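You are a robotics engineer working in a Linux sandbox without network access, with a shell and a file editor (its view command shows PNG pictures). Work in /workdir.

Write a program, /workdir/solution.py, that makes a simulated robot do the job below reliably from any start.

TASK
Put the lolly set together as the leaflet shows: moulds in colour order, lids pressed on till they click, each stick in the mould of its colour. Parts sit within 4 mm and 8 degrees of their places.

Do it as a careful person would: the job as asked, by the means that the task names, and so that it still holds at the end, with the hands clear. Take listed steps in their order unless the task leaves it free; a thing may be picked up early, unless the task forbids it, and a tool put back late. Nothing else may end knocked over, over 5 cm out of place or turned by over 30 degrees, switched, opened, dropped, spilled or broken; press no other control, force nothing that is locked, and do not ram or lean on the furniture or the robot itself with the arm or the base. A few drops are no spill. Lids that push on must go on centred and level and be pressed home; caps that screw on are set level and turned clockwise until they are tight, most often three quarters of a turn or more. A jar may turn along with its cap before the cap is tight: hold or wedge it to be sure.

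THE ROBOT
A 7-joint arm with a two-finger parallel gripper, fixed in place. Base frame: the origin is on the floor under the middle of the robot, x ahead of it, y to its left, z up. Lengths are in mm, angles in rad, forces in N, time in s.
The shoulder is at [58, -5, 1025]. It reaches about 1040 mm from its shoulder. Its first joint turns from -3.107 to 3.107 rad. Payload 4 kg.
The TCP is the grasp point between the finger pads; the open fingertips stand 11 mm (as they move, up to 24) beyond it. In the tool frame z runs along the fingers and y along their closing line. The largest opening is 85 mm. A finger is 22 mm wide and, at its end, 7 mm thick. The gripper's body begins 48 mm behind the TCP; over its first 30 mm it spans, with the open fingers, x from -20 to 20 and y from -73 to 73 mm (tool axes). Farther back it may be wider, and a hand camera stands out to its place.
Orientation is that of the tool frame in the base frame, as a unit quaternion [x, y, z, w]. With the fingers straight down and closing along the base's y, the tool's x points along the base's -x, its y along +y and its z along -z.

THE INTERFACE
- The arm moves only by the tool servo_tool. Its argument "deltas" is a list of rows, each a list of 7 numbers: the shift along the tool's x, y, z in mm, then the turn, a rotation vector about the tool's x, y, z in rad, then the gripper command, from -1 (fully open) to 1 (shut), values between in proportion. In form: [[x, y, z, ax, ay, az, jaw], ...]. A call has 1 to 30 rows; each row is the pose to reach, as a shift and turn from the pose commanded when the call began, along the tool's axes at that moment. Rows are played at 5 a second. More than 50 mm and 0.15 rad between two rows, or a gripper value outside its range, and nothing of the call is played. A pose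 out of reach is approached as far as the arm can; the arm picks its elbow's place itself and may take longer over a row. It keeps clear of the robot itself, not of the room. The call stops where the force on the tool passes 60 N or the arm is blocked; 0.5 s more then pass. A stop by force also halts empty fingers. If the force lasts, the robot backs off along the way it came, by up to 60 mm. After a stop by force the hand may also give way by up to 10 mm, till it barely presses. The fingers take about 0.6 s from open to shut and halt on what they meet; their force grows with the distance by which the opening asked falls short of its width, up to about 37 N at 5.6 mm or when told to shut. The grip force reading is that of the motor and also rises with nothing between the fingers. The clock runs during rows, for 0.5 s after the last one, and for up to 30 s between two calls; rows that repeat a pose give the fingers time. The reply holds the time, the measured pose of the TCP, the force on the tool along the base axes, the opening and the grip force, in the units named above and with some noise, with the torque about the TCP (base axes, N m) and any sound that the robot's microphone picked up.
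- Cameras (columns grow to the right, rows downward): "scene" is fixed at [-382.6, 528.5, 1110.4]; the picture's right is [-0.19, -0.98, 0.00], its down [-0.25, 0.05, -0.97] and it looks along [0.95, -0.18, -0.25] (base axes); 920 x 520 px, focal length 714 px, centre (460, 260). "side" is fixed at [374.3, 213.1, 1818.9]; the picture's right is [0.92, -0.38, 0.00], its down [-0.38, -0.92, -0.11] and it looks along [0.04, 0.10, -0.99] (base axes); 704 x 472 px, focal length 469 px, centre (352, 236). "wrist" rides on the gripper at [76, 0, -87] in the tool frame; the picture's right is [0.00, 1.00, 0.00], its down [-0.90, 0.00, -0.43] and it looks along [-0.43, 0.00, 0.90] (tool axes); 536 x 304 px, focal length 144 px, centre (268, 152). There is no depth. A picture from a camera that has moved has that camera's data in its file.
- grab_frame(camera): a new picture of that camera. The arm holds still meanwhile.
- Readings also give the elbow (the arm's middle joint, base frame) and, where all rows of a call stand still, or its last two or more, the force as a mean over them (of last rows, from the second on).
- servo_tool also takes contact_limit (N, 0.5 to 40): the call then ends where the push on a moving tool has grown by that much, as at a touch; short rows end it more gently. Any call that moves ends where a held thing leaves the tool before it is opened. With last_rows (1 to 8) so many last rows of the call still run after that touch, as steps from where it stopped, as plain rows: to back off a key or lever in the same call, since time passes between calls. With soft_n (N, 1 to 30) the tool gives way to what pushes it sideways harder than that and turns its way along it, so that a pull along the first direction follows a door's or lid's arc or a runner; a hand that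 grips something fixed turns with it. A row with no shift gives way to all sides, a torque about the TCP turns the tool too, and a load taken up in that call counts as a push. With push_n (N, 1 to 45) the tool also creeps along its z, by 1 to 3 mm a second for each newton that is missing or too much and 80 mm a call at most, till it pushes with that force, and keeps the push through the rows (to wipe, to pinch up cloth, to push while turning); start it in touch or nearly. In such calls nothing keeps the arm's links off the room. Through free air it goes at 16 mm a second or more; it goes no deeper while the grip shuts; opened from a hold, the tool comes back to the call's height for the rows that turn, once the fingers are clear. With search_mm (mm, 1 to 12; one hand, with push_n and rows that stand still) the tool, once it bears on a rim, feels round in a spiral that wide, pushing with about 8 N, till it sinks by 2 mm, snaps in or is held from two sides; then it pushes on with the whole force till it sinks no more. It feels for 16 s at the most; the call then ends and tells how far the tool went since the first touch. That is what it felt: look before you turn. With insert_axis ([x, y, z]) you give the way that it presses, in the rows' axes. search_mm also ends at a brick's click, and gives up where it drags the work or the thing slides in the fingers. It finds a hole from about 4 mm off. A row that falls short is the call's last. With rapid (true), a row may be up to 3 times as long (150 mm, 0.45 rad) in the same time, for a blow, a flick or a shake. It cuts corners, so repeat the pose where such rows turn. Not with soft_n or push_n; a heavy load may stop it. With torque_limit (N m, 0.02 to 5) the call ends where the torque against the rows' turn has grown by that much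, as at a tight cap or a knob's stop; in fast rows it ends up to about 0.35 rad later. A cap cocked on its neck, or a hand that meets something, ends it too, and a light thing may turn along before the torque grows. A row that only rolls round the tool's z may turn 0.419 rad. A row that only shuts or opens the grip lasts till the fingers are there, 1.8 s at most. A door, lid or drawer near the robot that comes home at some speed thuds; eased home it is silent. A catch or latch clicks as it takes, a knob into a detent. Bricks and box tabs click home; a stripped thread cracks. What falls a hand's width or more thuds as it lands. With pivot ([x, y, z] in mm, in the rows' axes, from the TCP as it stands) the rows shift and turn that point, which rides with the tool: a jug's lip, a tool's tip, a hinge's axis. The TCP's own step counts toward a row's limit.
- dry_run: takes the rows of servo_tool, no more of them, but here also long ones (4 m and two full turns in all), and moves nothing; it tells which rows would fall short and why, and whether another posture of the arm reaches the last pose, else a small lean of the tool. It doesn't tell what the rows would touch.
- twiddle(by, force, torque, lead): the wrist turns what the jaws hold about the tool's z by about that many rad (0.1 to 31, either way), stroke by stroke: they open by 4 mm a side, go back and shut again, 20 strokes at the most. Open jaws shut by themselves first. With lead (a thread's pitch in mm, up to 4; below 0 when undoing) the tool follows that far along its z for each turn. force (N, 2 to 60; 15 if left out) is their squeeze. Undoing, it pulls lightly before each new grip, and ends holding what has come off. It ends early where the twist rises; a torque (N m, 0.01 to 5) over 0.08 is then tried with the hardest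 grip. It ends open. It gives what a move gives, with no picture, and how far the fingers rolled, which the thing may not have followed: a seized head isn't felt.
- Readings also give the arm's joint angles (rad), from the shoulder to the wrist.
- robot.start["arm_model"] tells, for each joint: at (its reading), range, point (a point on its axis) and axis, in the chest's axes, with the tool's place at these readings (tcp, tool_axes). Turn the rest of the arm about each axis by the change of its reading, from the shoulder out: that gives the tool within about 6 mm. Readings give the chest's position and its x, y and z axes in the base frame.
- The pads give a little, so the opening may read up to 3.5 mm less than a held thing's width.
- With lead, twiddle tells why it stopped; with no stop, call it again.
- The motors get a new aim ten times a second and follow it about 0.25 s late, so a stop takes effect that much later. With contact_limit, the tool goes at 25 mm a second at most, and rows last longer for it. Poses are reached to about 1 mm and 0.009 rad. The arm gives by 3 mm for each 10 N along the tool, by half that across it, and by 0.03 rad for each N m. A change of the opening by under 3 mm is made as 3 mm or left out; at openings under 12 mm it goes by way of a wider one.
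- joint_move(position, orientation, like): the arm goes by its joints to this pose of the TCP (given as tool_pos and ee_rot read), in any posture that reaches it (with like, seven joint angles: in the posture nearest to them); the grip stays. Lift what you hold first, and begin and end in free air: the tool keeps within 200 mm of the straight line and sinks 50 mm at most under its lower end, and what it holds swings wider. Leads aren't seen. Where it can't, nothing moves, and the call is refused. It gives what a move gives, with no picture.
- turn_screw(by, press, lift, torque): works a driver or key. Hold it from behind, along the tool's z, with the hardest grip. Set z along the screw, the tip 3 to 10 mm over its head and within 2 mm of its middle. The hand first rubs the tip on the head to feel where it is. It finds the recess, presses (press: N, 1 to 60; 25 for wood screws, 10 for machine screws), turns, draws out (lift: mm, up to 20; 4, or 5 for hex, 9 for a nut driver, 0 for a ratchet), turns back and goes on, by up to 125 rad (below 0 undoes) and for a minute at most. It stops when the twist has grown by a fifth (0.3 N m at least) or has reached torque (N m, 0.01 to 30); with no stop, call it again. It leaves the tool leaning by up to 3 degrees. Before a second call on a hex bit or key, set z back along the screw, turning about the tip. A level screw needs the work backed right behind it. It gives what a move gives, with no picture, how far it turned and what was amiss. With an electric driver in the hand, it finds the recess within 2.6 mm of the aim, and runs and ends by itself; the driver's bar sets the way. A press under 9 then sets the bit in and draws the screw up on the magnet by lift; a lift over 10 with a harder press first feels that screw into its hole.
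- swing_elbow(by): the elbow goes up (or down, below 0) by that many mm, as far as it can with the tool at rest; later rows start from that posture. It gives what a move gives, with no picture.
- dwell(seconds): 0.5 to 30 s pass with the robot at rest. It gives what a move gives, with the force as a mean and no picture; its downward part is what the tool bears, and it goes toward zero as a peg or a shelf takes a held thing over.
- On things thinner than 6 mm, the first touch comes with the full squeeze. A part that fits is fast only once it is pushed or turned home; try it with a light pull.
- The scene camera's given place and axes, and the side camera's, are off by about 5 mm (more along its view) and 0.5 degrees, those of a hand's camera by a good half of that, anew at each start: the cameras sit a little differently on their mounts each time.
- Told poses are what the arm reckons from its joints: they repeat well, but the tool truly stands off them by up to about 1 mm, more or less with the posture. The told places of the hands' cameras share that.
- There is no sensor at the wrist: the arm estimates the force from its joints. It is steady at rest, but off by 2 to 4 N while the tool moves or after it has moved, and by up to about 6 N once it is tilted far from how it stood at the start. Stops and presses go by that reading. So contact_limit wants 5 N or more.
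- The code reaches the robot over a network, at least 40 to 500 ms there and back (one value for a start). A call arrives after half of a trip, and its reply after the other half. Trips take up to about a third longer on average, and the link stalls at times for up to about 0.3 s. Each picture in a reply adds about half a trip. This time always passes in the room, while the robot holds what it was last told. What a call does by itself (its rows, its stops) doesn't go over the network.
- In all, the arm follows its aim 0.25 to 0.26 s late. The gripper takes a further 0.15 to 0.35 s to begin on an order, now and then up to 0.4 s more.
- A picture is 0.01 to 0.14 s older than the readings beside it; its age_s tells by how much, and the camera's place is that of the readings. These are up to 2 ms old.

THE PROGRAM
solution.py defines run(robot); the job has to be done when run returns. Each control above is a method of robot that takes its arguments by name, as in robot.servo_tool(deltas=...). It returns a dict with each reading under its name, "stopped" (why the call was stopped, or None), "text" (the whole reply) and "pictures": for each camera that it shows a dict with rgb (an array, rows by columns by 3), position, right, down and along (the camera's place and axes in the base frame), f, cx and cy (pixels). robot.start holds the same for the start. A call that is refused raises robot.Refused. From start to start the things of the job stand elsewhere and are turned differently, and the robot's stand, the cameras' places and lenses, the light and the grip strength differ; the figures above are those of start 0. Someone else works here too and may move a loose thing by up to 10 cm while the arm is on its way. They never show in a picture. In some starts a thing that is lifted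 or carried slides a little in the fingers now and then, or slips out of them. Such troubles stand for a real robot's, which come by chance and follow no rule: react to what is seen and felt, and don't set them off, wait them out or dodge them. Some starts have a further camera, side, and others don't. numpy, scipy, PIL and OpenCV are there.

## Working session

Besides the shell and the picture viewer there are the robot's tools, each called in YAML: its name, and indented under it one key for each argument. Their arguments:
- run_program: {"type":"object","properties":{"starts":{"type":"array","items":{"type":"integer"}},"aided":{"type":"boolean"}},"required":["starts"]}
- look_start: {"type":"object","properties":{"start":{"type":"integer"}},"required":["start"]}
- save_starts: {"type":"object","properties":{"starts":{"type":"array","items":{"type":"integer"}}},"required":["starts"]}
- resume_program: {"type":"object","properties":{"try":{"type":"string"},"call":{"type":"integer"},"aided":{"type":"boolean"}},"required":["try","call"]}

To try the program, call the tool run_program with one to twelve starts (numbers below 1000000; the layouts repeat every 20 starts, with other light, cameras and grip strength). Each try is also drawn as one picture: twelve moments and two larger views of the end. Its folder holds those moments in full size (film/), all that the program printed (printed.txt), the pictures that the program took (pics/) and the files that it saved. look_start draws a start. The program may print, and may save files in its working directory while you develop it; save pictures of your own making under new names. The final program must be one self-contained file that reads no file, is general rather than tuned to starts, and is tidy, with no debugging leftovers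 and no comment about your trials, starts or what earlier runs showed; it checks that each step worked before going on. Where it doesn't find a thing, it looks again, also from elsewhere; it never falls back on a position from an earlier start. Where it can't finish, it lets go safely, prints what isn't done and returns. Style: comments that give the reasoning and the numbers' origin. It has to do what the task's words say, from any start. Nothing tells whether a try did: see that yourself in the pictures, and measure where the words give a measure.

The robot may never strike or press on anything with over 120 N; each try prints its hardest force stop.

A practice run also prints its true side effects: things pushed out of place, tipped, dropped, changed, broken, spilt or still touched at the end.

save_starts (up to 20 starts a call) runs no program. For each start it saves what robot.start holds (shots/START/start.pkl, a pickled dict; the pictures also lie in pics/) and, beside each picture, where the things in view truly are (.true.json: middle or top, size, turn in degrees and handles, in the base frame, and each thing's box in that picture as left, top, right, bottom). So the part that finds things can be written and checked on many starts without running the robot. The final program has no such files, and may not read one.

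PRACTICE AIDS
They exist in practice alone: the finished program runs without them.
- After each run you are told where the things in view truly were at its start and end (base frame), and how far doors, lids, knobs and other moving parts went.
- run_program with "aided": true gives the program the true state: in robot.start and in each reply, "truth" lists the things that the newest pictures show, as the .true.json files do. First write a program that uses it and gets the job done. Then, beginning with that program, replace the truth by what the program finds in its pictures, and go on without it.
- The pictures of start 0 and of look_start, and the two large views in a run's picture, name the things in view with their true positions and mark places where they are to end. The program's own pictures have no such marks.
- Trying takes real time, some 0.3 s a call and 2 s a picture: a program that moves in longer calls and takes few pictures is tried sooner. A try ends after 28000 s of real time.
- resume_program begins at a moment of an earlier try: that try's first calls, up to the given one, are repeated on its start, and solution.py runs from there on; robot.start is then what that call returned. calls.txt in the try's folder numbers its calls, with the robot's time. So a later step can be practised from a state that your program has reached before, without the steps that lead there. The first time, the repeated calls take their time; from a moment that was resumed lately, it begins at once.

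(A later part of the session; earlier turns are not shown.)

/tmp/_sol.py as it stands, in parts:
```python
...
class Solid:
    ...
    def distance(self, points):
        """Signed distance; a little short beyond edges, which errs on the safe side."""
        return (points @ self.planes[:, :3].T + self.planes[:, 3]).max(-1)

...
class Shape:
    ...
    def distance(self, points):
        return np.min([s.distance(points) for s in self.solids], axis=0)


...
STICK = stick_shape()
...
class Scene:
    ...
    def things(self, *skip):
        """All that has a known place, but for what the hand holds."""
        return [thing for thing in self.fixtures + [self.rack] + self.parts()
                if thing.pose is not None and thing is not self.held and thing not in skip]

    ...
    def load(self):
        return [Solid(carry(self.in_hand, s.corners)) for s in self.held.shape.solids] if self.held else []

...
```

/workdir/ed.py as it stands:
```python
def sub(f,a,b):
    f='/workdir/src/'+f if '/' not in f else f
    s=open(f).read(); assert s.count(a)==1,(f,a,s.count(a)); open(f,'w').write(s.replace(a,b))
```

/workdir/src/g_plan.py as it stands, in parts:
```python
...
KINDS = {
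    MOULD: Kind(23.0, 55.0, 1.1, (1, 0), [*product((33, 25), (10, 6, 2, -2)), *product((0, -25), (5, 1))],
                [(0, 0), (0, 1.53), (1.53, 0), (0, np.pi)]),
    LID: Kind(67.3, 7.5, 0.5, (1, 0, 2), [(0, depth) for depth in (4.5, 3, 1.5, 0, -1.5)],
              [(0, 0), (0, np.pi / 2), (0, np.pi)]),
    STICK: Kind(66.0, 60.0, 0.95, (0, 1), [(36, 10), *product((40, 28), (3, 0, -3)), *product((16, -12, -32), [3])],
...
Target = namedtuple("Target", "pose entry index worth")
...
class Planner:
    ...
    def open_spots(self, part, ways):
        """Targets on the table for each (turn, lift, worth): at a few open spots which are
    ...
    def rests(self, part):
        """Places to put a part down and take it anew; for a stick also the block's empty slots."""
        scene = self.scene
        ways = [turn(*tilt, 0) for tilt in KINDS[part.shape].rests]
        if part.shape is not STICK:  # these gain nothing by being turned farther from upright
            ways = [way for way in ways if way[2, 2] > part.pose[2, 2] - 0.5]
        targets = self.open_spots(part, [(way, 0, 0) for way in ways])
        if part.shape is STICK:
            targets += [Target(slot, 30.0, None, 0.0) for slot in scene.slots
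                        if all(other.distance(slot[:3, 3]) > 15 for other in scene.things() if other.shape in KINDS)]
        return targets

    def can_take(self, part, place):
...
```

```bash
cd /workdir; cat dev.py dev_tail.py; cat mk_final.py; cat head.txt
```

```text
import pickle,glob,sys,os,time
def load(*mods):
    src=''.join(open(f'/workdir/src/{m}.py').read() for m in mods) if mods else ''.join(open(f).read() for f in sorted(glob.glob('/workdir/src/*.py')))
    open(f'/tmp/_s{os.getpid()}','w').write(src+'\ndef LOG(*a): pass\n'); os.replace(f'/tmp/_s{os.getpid()}','/tmp/_sol.py'); sys.path.insert(0,'/tmp'); sys.modules.pop('_sol',None); sys.dont_write_bytecode=True
    import _sol; return _sol
def things(shots):
    th={}
    for s in shots:
        for t in s['truth'] or []: th[(t['name'],tuple(t['centre']))]=t
    return list(th.values())
import numpy as np
np.set_printoptions(precision=2,suppress=True,linewidth=200)
import cv2
def views_of(S,shots,M=np.eye(4)):
    g=np.mean([S.white_balance(s['pic']['rgb']) for s in shots[:3]],0)
    E0=S.pose(np.array([[0,-.9028,-.4301],[1,0,0],[0,-.4301,.9028]]),[76.3,0,-86.7])
    vs=[S.View(s['pic'],g,S.pose(S.camera_pose(s['pic'])[:3,:3]@E0[:3,:3].T,s['at'][:3,3]),s['w'],E0@M) for s in shots]
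    for v,s in zip(vs,shots): v.raw=s['pic']['rgb']; v.tag=s.get('tag')
    return vs
def tpose(S,t): return S.flat_pose(*t['centre'],np.radians(t['yaw']))
def overlay(S,v,items,k=4,pad=14,size=None):
    im=cv2.resize(v.raw[:,:,::-1],None,fx=k,fy=k,interpolation=cv2.INTER_CUBIC); pts=[]
    for shape,label,T,*o in items:
        e=S.find_edges(shape,label,v,T,o[0] if o else (),1.2)
        pts.append(v.pixels(S.carry(T,shape.corners)))
        if not e: continue
        uv=v.pixels(S.carry(T,e[0]))
        for a,b,f in zip(uv,e[2],e[3]):
            cv2.circle(im,tuple(int(x) for x in (a+.5)*k),1,(255,0,255) if f>0.3 and np.linalg.norm(a-b)<0.7 else (255,255,0),-1)
    pts=np.vstack(pts)
    if size:
        c=((pts.min(0)+pts.max(0))/2*k); return cv2.getRectSubPix(im,size,(float(np.clip(c[0],0,im.shape[1])),float(np.clip(c[1],0,im.shape[0]))))
    return im
def grid(ims,c,f='v/a.jpg'):
    ims=list(ims)
    while len(ims)%c: ims.append(ims[0]*0)
    cv2.imwrite('/workdir/'+f,np.vstack([np.hstack(ims[i:i+c]) for i in range(0,len(ims),c)]))


import pickle as _pk, time as _tm
_L=[]; _N=[0]
def LOG(*a):
    def f(x):
        if isinstance(x,Fit): return 'sup %.2f seen %.0f x %s'%(x.support,x.seen,np.array2string(x.x,precision=2,suppress_small=True,max_line_width=200))
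        if isinstance(x,np.ndarray): return np.array2string(x,precision=1,suppress_small=True)
        return str(x)
    _L.append('%d '%_N[0]+' '.join(map(f,a)))
    if a[0]=='trouble' and not isinstance(a[1],Trouble):
        import traceback; _L.append(traceback.format_exc()); print(traceback.format_exc()[-600:])
class _Rec:
    def __init__(s, r): s.r=r; s.start=r.start; s.Refused=r.Refused; s.log=[('start',{},r.start)]
    def __getattr__(s, n):
        f=getattr(s.r,n)
        def g(**k):
            rep=f(**k); s.log.append((n,k,rep)); _N[0]+=1
            extra=[l for l in rep['text'].splitlines() if l.startswith('heard')]
            if rep['stopped'] and 'force' not in rep['stopped'] or extra: LOG('  reply',rep['stopped'],extra)
            return rep
        return g
_run=run
def run(robot):
    rec=_Rec(robot)
    try: _run(rec)
    finally:
        open('log.txt','w').write('\n'.join(_L)+'\n'); _pk.dump(rec.log,open('log.pkl','wb'))
import glob,re,ast,collections
src=open('head.txt').read()+''.join(open(f).read() for f in sorted(glob.glob('src/*.py')))
src=''.join(l for l in src.splitlines(True) if not l.strip().startswith('LOG('))
assert 'LOG' not in src
tree=ast.parse(src); open('final.py','w').write(src)
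for i,l in enumerate(src.splitlines(),1):
    if len(l)>120 or l!=l.rstrip(): print(i,len(l),l.strip())
used=collections.Counter(); made={}
for n in ast.walk(tree):
    if isinstance(n,ast.Name): (used.update([n.id]) if isinstance(n.ctx,ast.Load) else made.setdefault(n.id,n.lineno))
    elif isinstance(n,ast.Attribute): (used.update([n.attr]) if isinstance(n.ctx,ast.Load) else made.setdefault(n.attr,n.lineno))
    elif isinstance(n,(ast.FunctionDef,ast.ClassDef)): made.setdefault(n.name,n.lineno)
    elif isinstance(n,ast.alias): made.setdefault(n.asname or n.name,0)
print('unused',{k:v for k,v in made.items() if not used[k] and not k.startswith('_')})
for f in ast.walk(tree):
    if isinstance(f,ast.FunctionDef):
        ld={n.id for n in ast.walk(f) if isinstance(n,ast.Name) and isinstance(n.ctx,ast.Load)}
        st={n.id for n in ast.walk(f) if isinstance(n,ast.Name) and isinstance(n.ctx,ast.Store)}|{a.arg for a in f.args.args}
        if st-ld-{'_','self'}: print('  in',f.name,st-ld-{'_','self'})
print(len(src.splitlines()),'lines')
"""Puts the lolly set together: moulds from red to blue, then lids, then sticks.

All seeing is done with the hand camera. A first look round finds the table and
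the rack, and the rack's known shape then tells how the camera sits on the hand.
Every part is found anew just before it is taken, measured between the fingers,
and lowered by touch into a place that is measured from close by. A lid counts
only once its click is heard. Whenever a step goes wrong (a part has slipped, or
has been moved), the arm looks round again and plans on from what it sees.

Lengths are in mm, angles in rad, forces in N.
"""
```

```bash
cd /workdir; cp -r src src_030; python - <<'E'
from ed import sub
sub('g_plan.py','''        """Places to put a part down and take it anew; for a stick also the block's empty slots."""
        scene = self.scene
        ways''','''        """Places to put a part down and take it anew."""
        ways''')
sub('g_plan.py','''        targets = self.open_spots(part, [(way, 0, 0) for way in ways])
        if part.shape is STICK:
            targets += [Target(slot, 30.0, None, 0.0) for slot in scene.slots
                        if all(other.distance(slot[:3, 3]) > 15 for other in scene.things() if other.shape in KINDS)]
        return targets
''','''        return self.open_spots(part, [(way, 0, 0) for way in ways])
''')
E
cat drop2.txt drop3.txt drop4.txt | grep stick | sort -n -u -k1,1 | cut -c1-200
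```

```text
0 L0 orange stick t90 r752 block 4:.. PUSH45(l9 g3.2) [S1y32>32 to None t90 s1.8 g8] [S1y0>0 to None t90 s3.4 g8] [S1y45>45 to None t0 s3.3 g8]. left 0 worst 20s
2 L2 yellow stick t90 r514 block 44: [S2y45>45 to None t0 s3.9 g8]... left 0 worst 1s
3 L3 yellow stick t90 r523 rack 31: [S2y0>0 to None t90 s3.9 g8] [S2y45>45 to None t0 s3.9 g8]... left 0 worst 4s
4 L4 green stick t90 r579 rack 24:.... [S3y0>0 to None t90 s3.2 g8] [S3y45>45 to None t0 s3.9 g8]. left 0 worst 4s
5 L5 red stick t90 r574 rack 28: [S0y0>0 to None t90 s1.1 g5] [S0y0>0 to None t90 s2.9 g8] [S0y0>0 to None t90 s2.9 g8] [S0y0>0 to None t90 s2.9 g8] [S0y0>0 to None t90 s2.9 g8] [S0y0>0 to None t90 s2
7 L7 blue stick t90 r541 rack 13: [S4y0>0 to None t90 s3.1 g8] [S4y45>45 to None t0 s3.8 g8]. left 0 worst 5s
8 L8 orange stick t90 r662 leaflet 8:.. [S1y0>0 to None t90 s2.7 g8] [S1y0>0 to None t90 s3.0 g8] [S1y0>0 to None t90 s3.0 g8] [S1y0>0 to None t90 s3.0 g8] [S1y0>0 to None t90 s3.0 g8] [S1y0>0 to None
10 L10 green stick t90 r523 rack 27:.. [S3y0>0 to None t90 s3.0 g8] [S3y45>45 to None t0 s3.7 g8].. left 0 worst 4s
12 L12 orange stick t90 r397 rack 47:... [S1y0>0 to None t90 s3.9 g8] [S1y45>45 to None t0 s3.9 g8]... left 0 worst 3s
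13 L13 yellow stick t90 r654 rack 6: [S2y0>0 to None t90 s4.0 g8] [S2y45>45 to None t0 s3.9 g8].. left 0 worst 4s
15 L15 green stick t90 r499 rack 13:. PUSH45(l17 g12.0) [S3y0>0 to None t90 s3.0 g8] [S3y0>0 to None t90 s3.6 g8] [S3y45>45 to None t0 s3.5 g8]. left 0 worst 34s
17 L17 orange stick t90 r621 block 33:. [S1y0>0 to None t90 s2.8 g8] [S1y0>0 to None t90 s3.4 g8] [S1y45>45 to None t0 s3.8 g8]... left 0 worst 8s
18 L18 green stick t90 r520 rack 5: [S3y0>0 to None t90 s1.7 g6] [S3y45>45 to None t0 s3.4 g8].. left 0 worst 6s
20 L0 green stick t90 r675 block 1: [S3y0>0 to None t90 s3.8 g8] [S3y45>45 to None t0 s3.8 g8].. left 0 worst 4s
22 L2 orange stick t90 r590 block 6:.. [S1y0>0 to None t90 s3.2 g8] [S1y45>45 to None t0 s3.9 g8].. left 0 worst 4s
26 L6 yellow stick t90 r714 leaflet 13: [S2y0>0 to None t90 s4.0 g8] [S2y45>45 to None t0 s4.0 g8]... left 0 worst 3s
28 L8 orange stick t90 r743 block 19: [S3x9>9 to 2 t0 s5.4 g8] Ly24>24(s3.0 g5 a188).. [S1y16>16 to None t90 s2.0 g8] [S1y0>0 to None t90 s3.0 g8] [S1y0>0 to None t90 s3.0 g8] [S1y0>0 to None t90 s3.0
29 L9 blue stick t90 r607 block 14: [S4y0>0 to None t90 s3.3 g8] [S4y45>45 to None t0 s3.2 g8]. left 0 worst 4s
32 L12 green stick t90 r560 block 13: [S3y0>0 to None t90 s3.7 g8] [S3y45>45 to None t0 s3.9 g8].. left 0 worst 4s
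33 L13 yellow stick t90 r652 block 47: [S2y0>0 to None t90 s4.0 g8] [S2y45>45 to None t0 s3.9 g8].. left 0 worst 5s
39 L19 blue stick t90 r600 block 1: [S4y0>0 to None t90 s3.5 g8] [S4y45>45 to None t0 s3.4 g8]. left 0 worst 3s
44 L4 green stick t90 r502 rack 12:.... [S3y0>0 to None t90 s3.2 g8] [S3y45>45 to None t0 s3.9 g8]. left 0 worst 4s
45 L5 green stick t90 r597 rack 28: [S3y0>0 to None t90 s3.5 g7] [S3y45>45 to None t0 s3.9 g8].. left 0 worst 4s
50 L10 green stick t90 r463 rack 6:... PUSH30(l24 g8.4) [S3y0>0 to None t90 s4.0 g8] [S3y45>45 to None t0 s3.9 g8]. left 0 worst 39s
52 L12 blue stick t90 r562 block 14: [S4y0>0 to None t90 s3.7 g8] [S4y45>45 to None t0 s3.9 g8]. left 0 worst 4s
53 L13 green stick t90 r611 rack 5:... <the green stick can't be taken> left 1 worst 0s
55 L15 blue stick t90 r574 rack 54: [S4y0>0 to None t90 s3.6 g8] [S4y45>45 to None t0 s3.5 g8]. left 0 worst 4s
100 L0 red stick t90 r742 leaflet 51:... PUSH60(l17 g12.0) [S0x0>0 to None t90 s1.5 g8] [S0x45>45 to None t0 s2.1 g8] S0y32>32(s4.2 g8 a320) left 0 worst 10s
104 L4 green stick t90 r608 rack 49:.... PUSH45(l17 g12.0) [S3x0>0 to None t90 s3.5 g8] S3x45>45(s4.1 g8 a280) left 0 worst 7s
122 L2 yellow stick t90 r605 rack 19:.. <the yellow stick can't be taken> left 1 worst 23s
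124 L4 red stick t90 r461 rack 14: [S0y38>52 to None t0 s1.4 g8].. left 0 worst 8s
128 L8 orange stick t90 r629 rack 10:.. [S1y0>0 to None t90 s1.3 g8] S1y45>45(s2.7 g8 a92).. left 0 worst 7s
130 L10 orange stick t90 r623 rack 10:.. [S1y0>0 to None t90 s0.9 g8] [S1y45>45 to None t0 s2.3 g8]... left 0 worst 18s
132 L12 yellow stick t90 r448 rack 42: [S2y0>0 to None t90 s1.1 g8] [S2y45>45 to None t0 s2.5 g8]... left 0 worst 18s
134 L14 green stick t90 r585 rack 4:... [S3x16>16 to None t90 s0.9 g4] [S3x45>45 to None t0 s3.5 g8]. left 0 worst 19s
136 L16 blue stick t90 r748 block 31: [S4y0>0 to None t90 s0.8 g8] [S4y45>45 to None t0 s2.5 g8]. left 0 worst 17s
140 L0 yellow stick t90 r598 rack 46: Ly9>9(s3.9 g5 a212).. [S2y0>0 to None t90 s1.1 g8] [S2y45>45 to None t0 s2.4 g8]... left 0 worst 13s
143 L3 green stick t90 r506 rack 16: [S3y0>0 to None t90 s1.1 g8] [S3y45>45 to None t0 s2.5 g8].. left 0 worst 14s
146 L6 green stick t90 r653 block 19: [S3y0>0 to None t90 s0.5 g8] [S3y45>45 to None t0 s2.5 g8].. left 0 worst 15s
151 L11 red stick t90 r580 block 1:.... <the red stick can't be taken> left 1 worst 17s
152 L12 orange stick t90 r388 rack 9:.. [S1y0>0 to None t90 s0.4 g8] [S1y45>45 to None t0 s2.5 g8]... left 0 worst 15s
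153 L13 orange stick t90 r573 rack 7:.... PUSH105(l24 g9.8) [S1x0>0 to None t90 s3.5 g8] S1x45>45(s4.1 g8 a280) left 0 worst 41s
156 L16 blue stick t90 r639 block 32: [S4y38>52 to None t0 s2.0 g8]. left 0 worst 2s
159 L19 yellow stick t90 r621 block 3: [S2y0>0 to None t90 s0.3 g7] [S2y45>45 to None t0 s2.4 g8].. left 0 worst 15s
161 L1 blue stick t90 r544 block 32: [S4y0>0 to None t90 s1.1 g8] [S4y45>45 to None t0 s2.5 g8]. left 0 worst 17s
166 L6 green stick t90 r820 block 41: [S3y16>16 to None t90 s-0.0 g8] [S3y45>45 to None t0 s2.5 g8].. left 0 worst 16s
167 L7 orange stick t90 r555 block 10:. [S1y0>0 to None t90 s0.7 g8] [S1y45>45 to None t0 s2.3 g8]... left 0 worst 16s
169 L9 green stick t90 r759 block 20: [S3y16>16 to None t90 s-1.2 g4] [S3y45>45 to None t0 s2.4 g8].. left 0 worst 16s
170 L10 green stick t90 r529 rack 48:.. [S3y0>0 to None t90 s1.0 g8] [S3y45>45 to None t0 s2.3 g8].. left 0 worst 12s
171 L11 orange stick t90 r555 block 8:. [S1y32>32 to None t90 s-1.8 g4] [S1y45>45 to None t0 s2.5 g8]... left 0 worst 14s
173 L13 red stick t90 r556 block 46: [S0y0>0 to None t90 s0.6 g8] [S0y45>45 to None t0 s1.9 g8]... left 0 worst 13s
175 L15 orange stick t90 r677 block 24:. [S1y0>0 to None t90 s0.6 g8] [S1y45>45 to None t0 s2.1 g8]... left 0 worst 16s
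177 L17 red stick t90 r532 block 18:.. [S0y16>16 to None t90 s-0.1 g7] [S0y45>45 to None t0 s2.4 g8]... left 0 worst 14s
179 L19 blue stick t90 r770 block 42: [S4x45>45 to None t0 s2.5 g8]. left 0 worst 1s
```

```bash
cd /workdir; ls dumps | grep 030_start1231; grep -n "trouble\|lid?" runs/030_start1231/log.txt | cut -c1-150 | tail -60
```

```text
2087:532 lid? [278.9 248.4 849.2] -> [280.5 253.5 846.8] 161 0 sup 0.13 seen 52 x [ 0.15 -0.   -0.01  0.   -0.   -0.  ]
2089:532 lid? [506.4 295.9 849.2] -> [504.8 296.6 840.8] 176 0 sup 0.31 seen 230 x [-0.01  0.   -0.02  0.    0.   -0.  ]
2091:532 lid? [248.9 325.9 849.2] -> [247.3 323.9 843.2] 162 0.16 sup 0.24 seen 75 x [ 0.05 -0.13 -0.08 -0.   -0.    0.  ]
2093:532 lid? [396.4 343.4 849.2] -> [396.2 343.9 849. ] 141 0.21 sup 0.26 seen 195 x [ 0.04  0.02 -0.   -0.    0.   -0.01]
2095:532 lid? [628.9 213.4 789.2] -> [630.  212.1 792.9] 76 0.07 sup 0.09 seen 187 x [ 0.78 -0.82  0.3   0.01 -0.   -0.  ]
2097:532 lid? [581.4 285.9 789.2] -> [581.  286.  782.9] 171 0 sup 0.27 seen 206 x [ 0.17  0.08  0.15  0.    0.   -0.01]
2099:532 lid? [723.9  90.9 793.2] -> [715.   96.8 799.8] 103 0.06 sup 0.09 seen 76 x [-0.46 -0.07  0.59 -0.01  0.01  0.02]
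2101:532 lid? [646.4 188.4 785.2] -> [646.2 184.6 780.5] 35 0 sup 0.14 seen 208 x [ 0.06 -0.32 -0.61 -0.    0.01  0.  ]
2103:532 lid? [678.9 148.4 785.2] -> [681.2 145.1 785. ] 85 0 sup 0.15 seen 96 x [ 0.02  0.01 -0.03 -0.    0.    0.  ]
2105:532 lid? [706.4 110.9 785.2] -> [707.1 109.6 784. ] 10 0.1 sup 0.14 seen 107 x [-0.06  0.09 -0.13  0.01 -0.    0.  ]
2107:532 lid? [663.9 188.4 789.2] -> [665.  194.  804.9] 82 0.09 sup 0.10 seen 247 x [ 0.12  1.01  1.68  0.02  0.   -0.01]
2109:532 lid? [626.4 233.4 789.2] -> [629.6 237.  803.8] 82 0.14 sup 0.17 seen 215 x [ 0.04  0.1   0.71  0.01 -0.01  0.  ]
2176:640 lid? [508.9 310.9 751.2] -> [503.7 315.8 749. ] 12 0 sup 0.57 seen 38 x [-0.02  0.18  0.06  0.01 -0.   -0.  ]
2178:640 lid? [463.9 300.9 751.2] -> [462.8 303.6 750.2] 39 0 sup 0.94 seen 5 x [-0.07  0.03 -0.01 -0.   -0.    0.  ]
2180:640 lid? [413.9 303.4 751.2] -> [415.5 311.5 759.7] 43 0 sup 0.63 seen 8 x [ 0.18  0.35  0.02 -0.    0.   -0.01]
2183:640 lid? [118.9 345.9 747.2] -> [114.8 341.5 748. ] 17 0.22 sup 0.48 seen 33 x [-0.04 -0.15 -0.05  0.   -0.    0.  ]
2186:640 lid? [318.9 158.4 747.2] -> [319.2 158.2 747. ] 180 0.07 sup 0.16 seen 35 x [ 0.37 -0.23 -0.   -0.    0.   -0.01]
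2188:640 lid? [473.9 310.9 751.2] -> [474.2 307.  752.6] 43 0 sup 0.83 seen 5 x [ 0.   -0.05  0.03  0.   -0.01 -0.01]
2191:640 lid? [286.4 138.4 751.2] -> [288.3 134.2 759.7] 46 0.08 sup 0.15 seen 41 x [ 0.14  0.01 -0.07 -0.   -0.   -0.01]
2194:640 lid? [146.4 278.4 751.2] -> [146.4 287.6 750.2] 14 0.08 sup 0.16 seen 41 x [ 0.21  0.73 -0.21 -0.   -0.   -0.01]
2196:640 lid? [373.9 308.4 751.2] -> [371.1 314.4 750.4] 41 0 sup 0.65 seen 11 x [-0.16  0.17 -0.26  0.   -0.    0.  ]
2199:640 lid? [581.4 888.4 751.2] -> [581.4 888.4 747. ] 180 0.0 sup 0.00 seen 0 x [0. 0. 0. 0. 0. 0.]
2202:640 lid? [353.9 170.9 751.2] -> [353.  170.6 759.5] 89 0.04 sup 0.07 seen 39 x [-0.09 -0.02  0.04 -0.   -0.   -0.  ]
2204:640 lid? [466.4 305.9 813.2] -> [469.  308.2 799.1] 32 0 sup 0.55 seen 41 x [-0.29  0.37 -2.57  0.02 -0.01  0.01]
2206:640 lid? [463.9 330.9 813.2] -> [466.1 326.1 815.8] 166 0.26 sup 0.40 seen 77 x [-0.1   0.05  0.12 -0.   -0.    0.  ]
2208:640 lid? [411.4 305.9 813.2] -> [416.5 309.1 807.4] 4 0 sup 0.55 seen 66 x [-0.03  0.05 -0.09  0.01 -0.   -0.01]
2210:640 lid? [523.9 305.9 813.2] -> [520.7 307.9 820.7] 75 0.2 sup 0.25 seen 158 x [-0.03  0.05 -0.   -0.    0.    0.  ]
2212:640 lid? [523.9 330.9 813.2] -> [520.7 323.5 820.2] 105 0.17 sup 0.21 seen 164 x [-0.04 -0.28 -0.06  0.   -0.   -0.  ]
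2214:640 lid? [506.4 308.4 809.2] -> [508.  308.9 804.7] 11 0 sup 0.51 seen 101 x [ 0.25 -0.01 -0.1  -0.   -0.01 -0.  ]
2216:640 lid? [516.4 290.9 813.2] -> [510.9 288.6 820.5] 90 0.17 sup 0.22 seen 148 x [-0.14 -0.02 -0.01  0.    0.   -0.01]
2218:640 lid? [468.9 280.9 813.2] -> [469.1 279.4 818. ] 34 0.2 sup 0.25 seen 142 x [-0.09  0.02 -0.11  0.01 -0.01 -0.01]
2220:640 lid? [418.9 280.9 813.2] -> [418.2 282.3 816.1] 129 0.2 sup 0.31 seen 69 x [-0.04  0.15  0.17  0.    0.   -0.  ]
2222:640 lid? [401.4 353.4 813.2] -> [400.5 354.2 809.3] 105 0.17 sup 0.23 seen 123 x [-0.36  0.11 -0.32  0.01  0.   -0.01]
2224:640 lid? [526.4 280.9 813.2] -> [527.7 287.4 807.2] 19 0.1 sup 0.13 seen 160 x [ 0.21  0.83 -0.48  0.   -0.    0.01]
2226:640 lid? [366.4 353.4 813.2] -> [366.2 350.8 812.9] 88 0 sup 0.27 seen 61 x [ 0.1  -0.01  0.04 -0.    0.    0.  ]
2228:640 lid? [368.9 278.4 813.2] -> [370.5 280.5 810.4] 45 0.12 sup 0.22 seen 53 x [-0.12 -0.07 -0.29  0.    0.   -0.  ]
2230:640 lid? [521.4 355.9 813.2] -> [519.4 351.6 822.2] 93 0.09 sup 0.10 seen 183 x [-0.51 -0.46  0.2  -0.01 -0.02 -0.  ]
2232:640 lid? [336.4 303.4 849.2] -> [338.6 306.1 843.2] 137 0.19 sup 0.33 seen 55 x [ 0.11  0.09 -0.06  0.    0.   -0.01]
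2234:640 lid? [468.9 305.9 849.2] -> [470.4 307.  844.6] 133 0.18 sup 0.26 seen 98 x [ 0.02 -0.01 -0.07  0.   -0.   -0.  ]
2236:640 lid? [328.9 350.9 849.2] -> [328.7 352.1 846.6] 139 0.22 sup 0.32 seen 92 x [-0.06 -0.06 -0.08 -0.   -0.    0.01]
2238:640 lid? [503.9 315.9 849.2] -> [499.2 315.2 850.6] 159 0.31 sup 0.37 seen 198 x [-0.05  0.06 -0.01 -0.   -0.01  0.  ]
2240:640 lid? [298.9 318.4 845.2] -> [301.8 315.6 841. ] 42 0.16 sup 0.24 seen 72 x [ 0.32 -0.05 -0.85 -0.02  0.   -0.01]
2242:640 lid? [316.4 335.9 849.2] -> [318.5 335.7 849.9] 100 0.24 sup 0.37 seen 76 x [ 0.13  0.01 -0.38  0.01 -0.01 -0.01]
2244:640 lid? [361.4 310.9 849.2] -> [360.1 313.1 841.9] 98 0.28 sup 0.41 seen 86 x [-0.06  0.11 -0.01 -0.    0.01 -0.  ]
2246:640 lid? [406.4 310.9 849.2] -> [408.8 317.8 840.8] 177 0 sup 0.40 seen 125 x [ 0.49  0.11 -0.35 -0.    0.01  0.  ]
2248:640 lid? [378.9 340.9 849.2] -> [383.3 341.1 848.7] 8 0 sup 0.23 seen 145 x [ 0.21 -0.08  0.1   0.01 -0.02 -0.02]
2250:640 lid? [266.4 295.9 849.2] -> [268.4 296.9 849.3] 15 0.07 sup 0.14 seen 45 x [-0.17  0.52 -0.33  0.   -0.01 -0.01]
2252:640 lid? [301.4 268.4 849.2] -> [301.4 268.4 853.2] 0 0.0 sup 0.00 seen 0 x [0. 0. 0. 0. 0. 0.]
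2254:640 lid? [246.4 330.9 849.2] -> [245.1 326.  848.2] 135 0.11 sup 0.16 seen 84 x [ 0.05 -0.05  0.   -0.   -0.    0.  ]
2256:640 lid? [298.9 363.4 849.2] -> [299.3 367.8 851.9] 44 0.16 sup 0.22 seen 111 x [-0.36  0.42  0.66 -0.02  0.01 -0.  ]
2258:640 lid? [488.9 290.9 849.2] -> [487.9 289.5 849.9] 172 0.23 sup 0.29 seen 177 x [-0.07  0.04 -0.04 -0.    0.   -0.  ]
2260:640 lid? [291.4 290.9 849.2] -> [291.4 290.9 853.2] 0 0.0 sup 0.00 seen 0 x [0. 0. 0. 0. 0. 0.]
2262:640 lid? [391.4 290.9 849.2] -> [389.3 293.2 841.5] 178 0 sup 0.35 seen 133 x [-0.1   0.04 -0.11 -0.   -0.   -0.01]
2264:640 lid? [493.9 338.4 849.2] -> [492.4 339.6 856.7] 87 0.18 sup 0.22 seen 211 x [-0.37  0.74 -0.2   0.02  0.   -0.  ]
2266:640 lid? [641.4 185.9 789.2] -> [641.5 184.8 803.8] 135 0.09 sup 0.12 seen 135 x [-0.02 -0.1   0.11  0.   -0.    0.01]
2268:640 lid? [573.9 280.9 789.2] -> [574.7 283.4 787.3] 162 0 sup 0.18 seen 131 x [-0.01 -0.05 -0.03 -0.    0.   -0.  ]
2270:640 lid? [711.4 103.4 785.2] -> [712.8 103.1 772.8] 176 0 sup 0.12 seen 160 x [ 0.11 -0.02 -0.09  0.   -0.   -0.  ]
2272:640 lid? [683.9 135.9 785.2] -> [685.4 135.7 785.7] 92 0 sup 0.11 seen 119 x [ 0.19 -0.2   0.77 -0.01  0.01 -0.01]
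2274:640 lid? [576.4 263.4 789.2] -> [581.  266.9 787.8] 90 0.13 sup 0.17 seen 142 x [ 0.26  0.24  0.36  0.01 -0.   -0.  ]
2276:640 lid? [601.4 268.4 789.2] -> [601.4 268.4 785.6] 92 0.14 sup 0.17 seen 154 x [-0.09  0.38 -0.44 -0.   -0.   -0.  ]
```

```bash
cd /workdir; time timeout 560 python t_drop.py -1 124 128 130 132 134 136 140 143 146 152 156 159 161 166 167 169 170 171 173 175 177 179 | cut -c1-260
```

```text
124 L4 red stick t90 r461 rack 14:. <the red stick can't be taken> left 1 worst 10s
128 L8 orange stick t90 r629 rack 10:.. [S1y0>0 to None t90 s1.3 g8] S1y45>45(s2.7 g8 a92).. left 0 worst 5s
130 L10 orange stick t90 r623 rack 10:.... <the orange stick can't be taken> left 1 worst 16s
132 L12 yellow stick t90 r448 rack 42:.. <the yellow stick can't be taken> left 1 worst 15s
134 L14 green stick t90 r585 rack 4:... <the green stick can't be taken> left 1 worst 0s
136 L16 blue stick t90 r748 block 31: <the blue stick can't be taken> left 1 worst 0s
140 L0 yellow stick t90 r598 rack 46: Ly9>9(s3.9 g5 a212).... <the yellow stick can't be taken> left 1 worst 15s
143 L3 green stick t90 r506 rack 16:. <the green stick can't be taken> left 1 worst 12s
146 L6 green stick t90 r653 block 19:. <the green stick can't be taken> left 1 worst 14s
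152 L12 orange stick t90 r388 rack 9:.... <the orange stick can't be taken> left 1 worst 17s
156 L16 blue stick t90 r639 block 32: <the blue stick can't be taken> left 1 worst 0s
159 L19 yellow stick t90 r621 block 3:. <the yellow stick can't be taken> left 1 worst 15s
161 L1 blue stick t90 r544 block 32: <the blue stick can't be taken> left 1 worst 0s
166 L6 green stick t90 r820 block 41:. <the green stick can't be taken> left 1 worst 16s
167 L7 orange stick t90 r555 block 10:... <the orange stick can't be taken> left 1 worst 16s
169 L9 green stick t90 r759 block 20:. <the green stick can't be taken> left 1 worst 15s
170 L10 green stick t90 r529 rack 48:... <the green stick can't be taken> left 1 worst 15s
171 L11 orange stick t90 r555 block 8:... <the orange stick can't be taken> left 1 worst 15s
173 L13 red stick t90 r556 block 46:.. <the red stick can't be taken> left 1 worst 15s
175 L15 orange stick t90 r677 block 24:... <the orange stick can't be taken> left 1 worst 16s
real	9m20.013s
user	0m1.017s
sys	0m0.098s
```

```bash
cd /workdir; for r in runs/02[3-9]_* runs/030_*; do if [ -f $r/log.txt ]; then n=$(grep -E "insert .* stick" $r/log.txt | awk '{l=$NF+0; if (l>30) printf "%s:%s%s ", $1, $3, "/"$NF}'); [ -n "$n" ] && echo "$r $n"; fi; done | cut -c1-330
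```

```text
runs/027_start1029 330:orange/32.0 
runs/028_start1029 358:orange/32.0 
runs/028_start120 786:orange/52.0 
runs/028_start1231 693:green/46.0 699:green/45.0 
runs/029_start1130 559:orange/46.0 
runs/029_start6545 737:orange/52.0 743:orange/53.0 
runs/030_start120 483:orange/53.0 580:yellow/46.0 585:yellow/46.0 590:yellow/46.0 595:yellow/46.0 
runs/030_start1231 564:red/50.0 
runs/030_start1332 607:green/52.0 612:green/52.0 617:green/52.0 622:green/52.0 650:green/36.0 714:green/53.0 719:green/53.0 724:green/53.0 729:green/53.0 738:green/36.0 745:green/37.0 832:green/45.0 973:green/44.0 978:green/44.0 983:green/44.0 988:green/45.0 993:green/45.0 998:green/45.0 1065:green/50.0 1134:green/45.0 1140:gree
runs/030_start1433 746:yellow/45.0 752:yellow/45.0 757:yellow/45.0 
runs/030_start1736 789:red/45.0 867:red/46.0 981:green/45.0 
runs/030_start322 527:blue/49.0 534:blue/51.0 
runs/030_start524 500:orange/42.0 
```

```bash
cd /workdir; cp src_030/g_plan.py src/g_plan.py; for r in 028_start120 028_start1231 029_start1130 029_start6545 030_start120 030_start1231 030_start1433 030_start1736 030_start322 030_start524; do echo "== $r"; grep -E -A6 "insert .* stick.* (3[5-9]|4[0-9]|5[0-9])\.0$" runs/$r/log.txt | grep -E "insert|trouble|confirm" | cut -c1-130; done
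```

```text
== 028_start120
786 insert orange stick (0, 0) -0.8 [-0.1 -1.   3.4] 52.0
790 confirm orange stick 1 sup 0.72 seen 71 x [-0.91  1.8  -0.58 -0.01 -0.02 -0.  ]
793 confirm orange stick 1 sup 0.81 seen 32 x [-0.25 -0.29  0.13  0.    0.01  0.  ]
== 028_start1231
693 insert green stick (0, 0) 33.5 [ 0.4 -1.1  0.6] 46.0
699 insert green stick (0, 0) 1.9 [-2.2 -1.1  6.2] 45.0
703 confirm green stick 1 sup 0.74 seen 21 x [ 0.16 -0.44 -0.34 -0.03 -0.04  0.  ]
706 confirm green stick 1 sup 0.87 seen 33 x [-1.43  1.01 -0.49 -0.03 -0.01  0.  ]
== 029_start1130
559 insert orange stick (0, 0) -1.4 [-1.3  1.  -0.5] 46.0
562 confirm orange stick 1 sup 0.70 seen 23 x [-0.98  0.35 -0.03 -0.01 -0.01 -0.  ]
566 confirm orange stick 1 sup 0.73 seen 29 x [-0.15 -0.15 -0.08 -0.02 -0.01 -0.01]
== 029_start6545
737 insert orange stick (0, 0) 31.6 [-2.   0.7  0.1] 52.0
743 insert orange stick (0, 0) -0.6 [-0.5  0.2  2.1] 53.0
746 confirm orange stick 1 sup 0.62 seen 27 x [-0.47  0.54  0.18 -0.   -0.   -0.  ]
749 confirm orange stick 1 sup 0.80 seen 33 x [ 0.17  0.01 -0.02 -0.02 -0.   -0.  ]
== 030_start120
483 insert orange stick (0, 0) -0.2 [-0.5 -0.4  5.2] 53.0
487 confirm orange stick 1 sup 0.72 seen 70 x [-0.23  1.29 -0.71  0.   -0.01  0.  ]
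490 confirm orange stick 1 sup 0.90 seen 31 x [-0.65 -0.23  0.1  -0.02 -0.01  0.02]
580 insert yellow stick (0, 0) 32.6 [0.6 0.1 3.2] 46.0
585 insert yellow stick (0, 0) 32.3 [0.5 0.2 2.3] 46.0
590 insert yellow stick (0.7, 0) 32.4 [1.4 0.7 2.1] 46.0
595 insert yellow stick (-0.7, 0) 0.4 [0.9 0.9 6.2] 46.0
599 confirm yellow stick 1 sup 0.94 seen 23 x [-2.92  0.05  0.02  0.02 -0.03  0.  ]
602 confirm yellow stick 1 sup 0.89 seen 34 x [-0.89  0.15  0.48  0.01 -0.01 -0.  ]
== 030_start1231
564 insert red stick (0, 0) 2.4 [-1.8  2.9  1.6] 50.0
567 confirm red stick 1 sup 0.77 seen 48 x [-0.02  0.71 -0.08 -0.   -0.   -0.  ]
== 030_start1433
746 insert yellow stick (0, 0) 31.2 [-1.4  0.1  2.1] 45.0
752 insert yellow stick (0, 0) 31.2 [-2.1 -0.9 -0.2] 45.0
757 insert yellow stick (0.7, 0) -1.1 [-1.   0.4  1.3] 45.0
760 confirm yellow stick 1 sup 0.87 seen 23 x [ 3.07  0.65 -0.   -0.01  0.01 -0.  ]
763 confirm yellow stick 1 sup 0.75 seen 36 x [ 0.36  0.2  -0.11 -0.01  0.01  0.  ]
== 030_start1736
789 insert red stick (0, 0) 0.1 [-1.6 -2.   1.8] 45.0
792 confirm red stick 1 sup 0.72 seen 22 x [-0.68  1.15 -0.23 -0.02 -0.02  0.  ]
867 insert red stick (0, 0) -1.0 [-1.2 -1.6  1.3] 46.0
870 confirm red stick 1 sup 0.80 seen 24 x [ 2.24  0.82  0.04 -0.01  0.03 -0.01]
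981 insert green stick (0, 0) -0.4 [-3.6  0.2  5.2] 45.0
985 confirm green stick 1 sup 0.82 seen 43 x [ 0.28  0.87 -0.72 -0.01  0.    0.  ]
1006 confirm orange mould 8 sup 0.49 seen 134 x [ 0.26  0.58 -0.07  0.    0.   -0.01]
1006 confirm orange stick 8 sup 0.64 seen 105 x [-0.26  0.42 -0.32  0.   -0.    0.01]
1006 confirm orange stick 8 sup 0.65 seen 105 x [-0.61  0.8   0.28  0.   -0.   -0.  ]
1006 confirm lid 8 sup 0.83 seen 178 x [-0.55  0.17 -0.98  0.01  0.    0.01]
== 030_start322
527 insert blue stick (0, 0) 59.8 [ 3.7 -0.4 -0.1] 49.0
534 insert blue stick (0, 0) -0.8 [-0.2  0.5  1.2] 51.0
537 confirm blue stick 1 sup 0.78 seen 47 x [ 0.17  0.34  0.04 -0.   -0.   -0.  ]
== 030_start524
500 insert orange stick (0, 0) 1.1 [-3.3 -0.7  2.8] 42.0
503 confirm orange stick 1 sup 0.62 seen 63 x [ 0.4  -0.18 -1.24 -0.    0.   -0.  ]
506 confirm orange stick 1 sup 0.71 seen 30 x [-0.47 -0.14 -0.04 -0.01  0.01  0.  ]
```

```bash
cd /workdir; cat src/c_vision.py; cat t_crop.py pic.py
```

```text
# ----------------------------------------------------------------------------
# Pictures of the hand camera, and matching shapes to them
# ----------------------------------------------------------------------------

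# Left to right in the leaflet, with the rack's dark badge at the front.
COLOURS = ("red", "orange", "yellow", "green", "blue")
# Hue range (degrees) and least saturation.
HUES = {"red": (-20, 15, 0.42), "orange": (15, 38, 0.36), "yellow": (41, 68, 0.36),
        "green": (80, 150, 0.28), "blue": (200, 235, 0.36)}
GREY, WOOD, HAND = 5, 6, 7


def white_balance(rgb):
    """Gains that make the many near-grey things of the room grey."""
    pixels, gain = rgb[::2, ::2].reshape(-1, 3).astype(float), np.ones(3)
    pixels = pixels[(pixels.max(1) > 80) & (pixels.max(1) < 245)]
    for limit in (0.25, 0.15, 0.1, 0.07):
        now = pixels * gain
        mean = pixels[np.ptp(now, axis=1) < limit * now.max(1)].mean(0)
        gain = mean.mean() / mean
    return gain


def camera_pose(picture):
    return pose(np.array([picture[axis] for axis in ("right", "down", "along")]).T, picture["position"])


class View:
    """One picture, each pixel labelled. `mount` is the camera's pose on the tool,
    and `load` are the bodies of what the hand holds."""

    def __init__(self, picture, gain, tool, width, mount, load):
        self.tool = tool
        self.focal, self.centre = picture["f"], np.array([picture["cx"], picture["cy"]]) - 0.5
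        rgb = (picture["rgb"] * gain).astype(np.float32)
        self.size = np.array(rgb.shape[1::-1])
        self.whiteness = np.log(rgb.min(2) + 10)
        smooth = cv2.GaussianBlur(rgb, (0, 0), 0.6)
        # Brightness, red against green, yellow against blue.
        self.tones = smooth @ np.array([[0.58, 0.71, 0.41], [0.58, -0.71, 0.41], [0.58, 0, -0.82]], np.float32)
        hue, saturation, value = cv2.split(cv2.cvtColor(smooth / 255, cv2.COLOR_RGB2HSV))
        hue = (hue + 30) % 360 - 30
        self.label = np.full(hue.shape, GREY, np.uint8)
        self.label[(hue > 15) & (hue < 50) & (saturation > 0.17)] = WOOD
        for index, colour in enumerate(COLOURS):
            low, high, least = HUES[colour]
            if colour == "orange":  # the nearer its hue is to the wood's 34, the more it must exceed the wood's 0.43
                least = np.maximum(least, 0.55 + 0.02 * (hue - 34))
            self.label[(hue >= low) & (hue < high) & (saturation > least) & (value * saturation > 0.06)] = index
        self.fingers = hand_solids(round(width * 2) / 2)[:7]  # the rest is behind the camera
        self.hand = self.fingers + load
        self.set_mount(mount)

    def set_mount(self, mount):
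        self.eye = self.tool @ mount
        self.back = inverse(self.eye)
        covered = cv2.dilate(self.cover(carry(self.tool, solid.corners) for solid in self.hand), np.ones((5, 5)))
        self.framed = np.pad(np.where(covered, np.uint8(HAND), self.label), 1, constant_values=HAND)

    def cover(self, corner_sets):
        """A mask of the pixels that these convex bodies take up."""
        mask = np.zeros(self.label.shape, np.uint8)
        for corners in corner_sets:
            cv2.fillConvexPoly(mask, cv2.convexHull(np.round(self.pixels(corners)).astype(np.int32)), 1)
        return mask

    def project(self, local):
        return local[..., :2] / np.maximum(local[..., 2:], 5.0) * self.focal + self.centre

    def pixels(self, points):
        return self.project(carry(self.back, points))

    def labels(self, points):
        """The label at each point's pixel; HAND where the hand or the frame hides it."""
        uv = np.clip(np.round(self.pixels(points)), -1, self.size).astype(np.int32) + 1
        return self.framed[uv[..., 1], uv[..., 0]]

    def shade(self, points, others, share):
        """The middling whiteness at the points, or nan if less than that share is in sight."""
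        seen = (self.labels(points) != HAND) & ~hidden(self.eye[:3, 3], points, others)
        return np.median(sample(self.whiteness, self.pixels(points[None, seen]))) if seen.mean() > share else np.nan

    def on_plane(self, uv, height):
        """Where the pixels' sight lines meet a level plane."""
        rays = np.c_[(np.asarray(uv) - self.centre) / self.focal, np.ones(len(uv))] @ self.eye[:3, :3].T
        return self.eye[:3, 3] + rays * ((height - self.eye[2, 3]) / np.minimum(rays[:, 2:], -1e-3))


def sample(image, uv, how=cv2.INTER_LINEAR):
    return cv2.remap(image, uv.astype(np.float32), None, how, borderMode=cv2.BORDER_REPLICATE)


def hidden(eye, points, bodies):
    """Which points are behind any of the (pose, solids) bodies."""
    result = np.zeros(len(points), bool)
    if not len(points):
        return result
    middle = points.mean(0)
    spread, ray = norm(points - middle, axis=1).max(), middle - eye
    for place, solids in bodies:
        back = inverse(place)
        for solid in solids:
            centre = carry(place, solid.middle) - eye
            nearest = ray * np.clip(centre @ ray / (ray @ ray), 0, 1)
            if norm(centre - nearest) < solid.radius + spread:
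                result |= solid.hides(carry(back, eye), carry(back, points))
    return result


def find_edges(shape, label, view, place, others, reach):
    """For each edge point in sight, the likeliest edge across it within `reach` pixels.
    Returns the points, their image normals, the edges' pixels, strengths and weights."""
    eye = view.eye[:3, 3]
    sight = carry(inverse(place), eye) - shape.points
    sight /= norm(sight, axis=1)[:, None]
    one, two = (sight * shape.face1).sum(1), (sight * shape.face2).sum(1)
    outline = one * two < 0
    index = np.flatnonzero(outline | (shape.crease & (np.minimum(one, two) > 0.15)))
    local = view.back @ place
    uv = view.project(carry(local, shape.points[index]))
    keep = ((uv > 3) & (uv < view.size - 4)).all(1) & (carry(local, shape.points[index])[:, 2] > 25)
    keep &= ~hidden(eye, carry(place, shape.points[index]),
                    [(place, shape.solids), (view.tool, view.hand), *others])
    index, uv = index[keep], uv[keep]
    if len(index) < 3:
        return None
    along = view.project(carry(local, shape.points[index] + shape.along[index])) - uv
    scale = np.maximum(norm(along, axis=1), 1e-6)
    along /= scale[:, None]
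    normal = along[:, ::-1] * [1, -1]
    normal *= np.where(((uv - view.project(carry(local, shape.inside[index]))) * normal).sum(1) < 0, -1, 1)[:, None]

    steps = np.arange(-np.ceil(reach) - 2, np.ceil(reach) + 2.1, 0.5)
    line = uv[:, None] + normal[:, None] * steps[:, None]
    profile = sum(sample(view.tones, line + along[:, None] * side) for side in (-1, 0, 1)) / 3
    slope = profile[:, 2:] - profile[:, :-2]
    coloured, mark = label < GREY, shape.mark[index, None]
    # Shadows and highlights hug a coloured thing's outline, so go mostly by colour there.
    strength = norm(slope * [0.4 if coloured else 1, 1.5, 1.5], axis=2)
    strength = np.where(mark, np.maximum(slope[..., 0], 0), strength)
    own = (sample(view.label, line, cv2.INTER_NEAREST) == label).astype(float)
    inner = (own[:, :-6] + own[:, 1:-5]) / 2
    outer = (own[:, 6:] + own[:, 5:-1]) / 2
    gate = 0.2 + 0.8 * inner * (np.where(mark, 1, 1 - outer) if coloured else 1)
    left, middle, right = strength[:, 1:-3], strength[:, 2:-2], strength[:, 3:-1]
    steps = steps[3:-3]
    merit = np.where((middle >= left) & (middle > right), np.sqrt(middle) * gate, 0) * np.exp(-(steps / reach) ** 2)
    best = np.arange(len(index)), merit.argmax(1)
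    bend = np.minimum(left[best] - 2 * middle[best] + right[best], -1e-6)
    offset = steps[best[1]] + 0.25 * np.clip((left[best] - right[best]) / bend, -1, 1)
    # Grain gives slopes up to about 4 grey levels a pixel; 14 is a plain edge.
    firm = np.clip((middle[best] - 4) / 10, 0, 1) * gate[best] * (merit[best] > 0)
    return shape.points[index], normal, uv + normal * offset[:, None], firm, np.minimum(scale, 1.0)


class Fit:
    """Moves a shape until its edges lie on those of the pictures.

    `place(x, view)` gives the shape's pose for the numbers x, which start at 0 and
    are expected within `spread`. `support` is the share of edges that were met.
    """

    def __init__(self, shape, label, views, place, spread, others=(), reaches=(4, 3, 2, 1.5, 1.2)):
        spread = np.array(spread, float)
        self.x, self.support, self.seen = np.zeros(len(spread)), 0.0, 0.0
        for reach in reaches:
            found = [(v, find_edges(shape, label, v, place(self.x, v), others, reach)) for v in views]
            found = [(v, edges) for v, edges in found if edges]
            if not found:
                return
            firm, weight = (np.concatenate([edges[k] for _, edges in found]) for k in (3, 4))

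            def misses(x):
                return np.concatenate([
                    ((v.project(carry(v.back @ place(x, v), points)) - target) * normal).sum(1)
                    for v, (points, normal, target, _, _) in found])

            miss = misses(self.x)
            slopes = np.array([(misses(self.x + step) - miss) * 100 for step in np.diag(spread / 100)]).T
            move = np.zeros(len(spread))
            for width in (reach, reach / 2, reach / 3):
                # Neighbouring points err together, so each counts as good to 0.7 pixel only.
                trust = firm * weight / (1 + ((miss + slopes @ move) / width) ** 2) ** 2 / 0.7 ** 2
                normal_matrix = slopes.T @ (slopes * trust[:, None]) + np.eye(len(spread))
                move = -np.linalg.solve(normal_matrix, slopes.T @ (trust * miss) + self.x / spread)
            self.x = self.x + move * spread
            self.seen = weight.sum()
            self.support = (firm * weight * np.exp(-((miss + slopes @ move) / 0.8) ** 2)).sum() / self.seen


def fit_pose(shape, label, views, start, spread, others=(), reaches=(4, 3, 2, 1.5, 1.2)):
    """Fit a thing at rest. `spread` is (sideways, height, tilt, yaw), in the base's axes."""
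    def place(x, _=None):
        return shift(*start[:3, 3]) @ nudge(x) @ pose(start[:3, :3])

    side, height, tilt, yaw = spread
    fit = Fit(shape, label, views, place, (side, side, height, tilt, tilt, yaw), others, reaches)
    fit.pose = place(fit.x)
    return fit
"""t_crop.py run a b x y z [n]: crops round a point from the nearest wrist pictures of calls a..b"""
import sys,pickle,numpy as np,cv2,dev
L=pickle.load(open(f'runs/{sys.argv[1]}/log.pkl','rb')); a,b=map(int,sys.argv[2:4]); P=np.array(list(map(float,sys.argv[4:7]))); n=int(sys.argv[7]) if len(sys.argv)>7 else 4
c=[]
for i in range(a,min(b+1,len(L))):
    if L[i][0]=='grab_frame':
        p=L[i][2]['pictures']['wrist']; d=P-p['position']; z=d@p['along']; u=p['cx']+p['f']*(d@p['right'])/z; v=p['cy']+p['f']*(d@p['down'])/z
        if z>0 and 0<u<536 and 0<v<220: c.append((np.linalg.norm(d),i,int(u),int(v)))
ims=[]
for _,i,u,v in sorted(c)[:n]:
    im=cv2.resize(np.pad(L[i][2]['pictures']['wrist']['rgb'][:,:,::-1],((80,80),(80,80),(0,0)))[v+30:v+130,u+20:u+140],(384,320),interpolation=cv2.INTER_CUBIC); cv2.putText(im,str(i),(5,20),0,.7,(0,0,255),2); ims.append(im)
dev.grid(ims,4)
for i in range(min(b,len(L)-1),a,-1):
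    t=[(t['name'],t['centre'],t['tilt'],t['yaw']) for t in L[i][2].get('truth') or [] if np.linalg.norm(P-t['centre'])<75]
    if t: print(i,t); break
"""pic.py run call[,call..] [scale] : wrist pictures of those calls -> v/a.jpg ; 's' = scene, 'd' = side"""
import sys,pickle,cv2,numpy as np,dev
L=pickle.load(open(f'runs/{sys.argv[1]}/log.pkl','rb')); k=float(sys.argv[3]) if len(sys.argv)>3 else 1.5
ims=[]
for c in sys.argv[2].split(','):
    p=L[0][2]['pictures'][{'s':'scene','d':'side'}[c]] if c in 'sd' else L[int(c)][2]['pictures']['wrist']
    im=cv2.resize(p['rgb'][:,:,::-1],(int(536*k),int(304*k)),interpolation=cv2.INTER_CUBIC); cv2.putText(im,c,(5,20),0,.7,(0,0,255),2); ims.append(im)
dev.grid(ims,min(len(ims),max(1,int(1700/(536*k)))))
```

```bash
cd /workdir; python - <<'E'
import pickle
for r,cs in (('030_start1332',(607,650,714,832,973)),('030_start120',(580,)),('030_start1433',(746,)),('030_start1736',(789,867))):
    L=pickle.load(open(f'runs/{r}/log.pkl','rb'))
    for c in cs:
        k=max(i for i in range(c) if L[i][0]=='grab_frame'); print(r,c,k,[(t['name'],t['centre'],t['yaw'],t.get('size')) for t in L[k][2].get('truth') or [] if 'block' in t['name'] or 'stand' in t['name']])
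print({t['name'] for l in L for t in l[2].get('truth') or []})
E
python pic.py 030_start1736 787,865 1.5; cp v/a.jpg v/b.jpg;  python pic.py 030_start1332 605,712 1.5; python -c "
import cv2,numpy as np
cv2.imwrite('v/a.jpg',np.vstack([cv2.imread('v/a.jpg'),cv2.imread('v/b.jpg')]))"
```

```text
030_start1332 607 605 []
030_start1332 650 648 []
030_start1332 714 712 []
030_start1332 832 830 []
030_start1332 973 971 []
030_start120 580 578 []
030_start1433 746 744 []
030_start1736 789 787 []
030_start1736 867 865 []
{'orange lolly stick', 'orange lolly mould', 'green lolly stick', 'green lolly mould', 'yellow lolly stick', 'blue lolly stick', 'blue lolly mould', 'drip lid', 'lolly rack', 'red lolly stick', 'yellow lolly mould', 'red lolly mould'}
```

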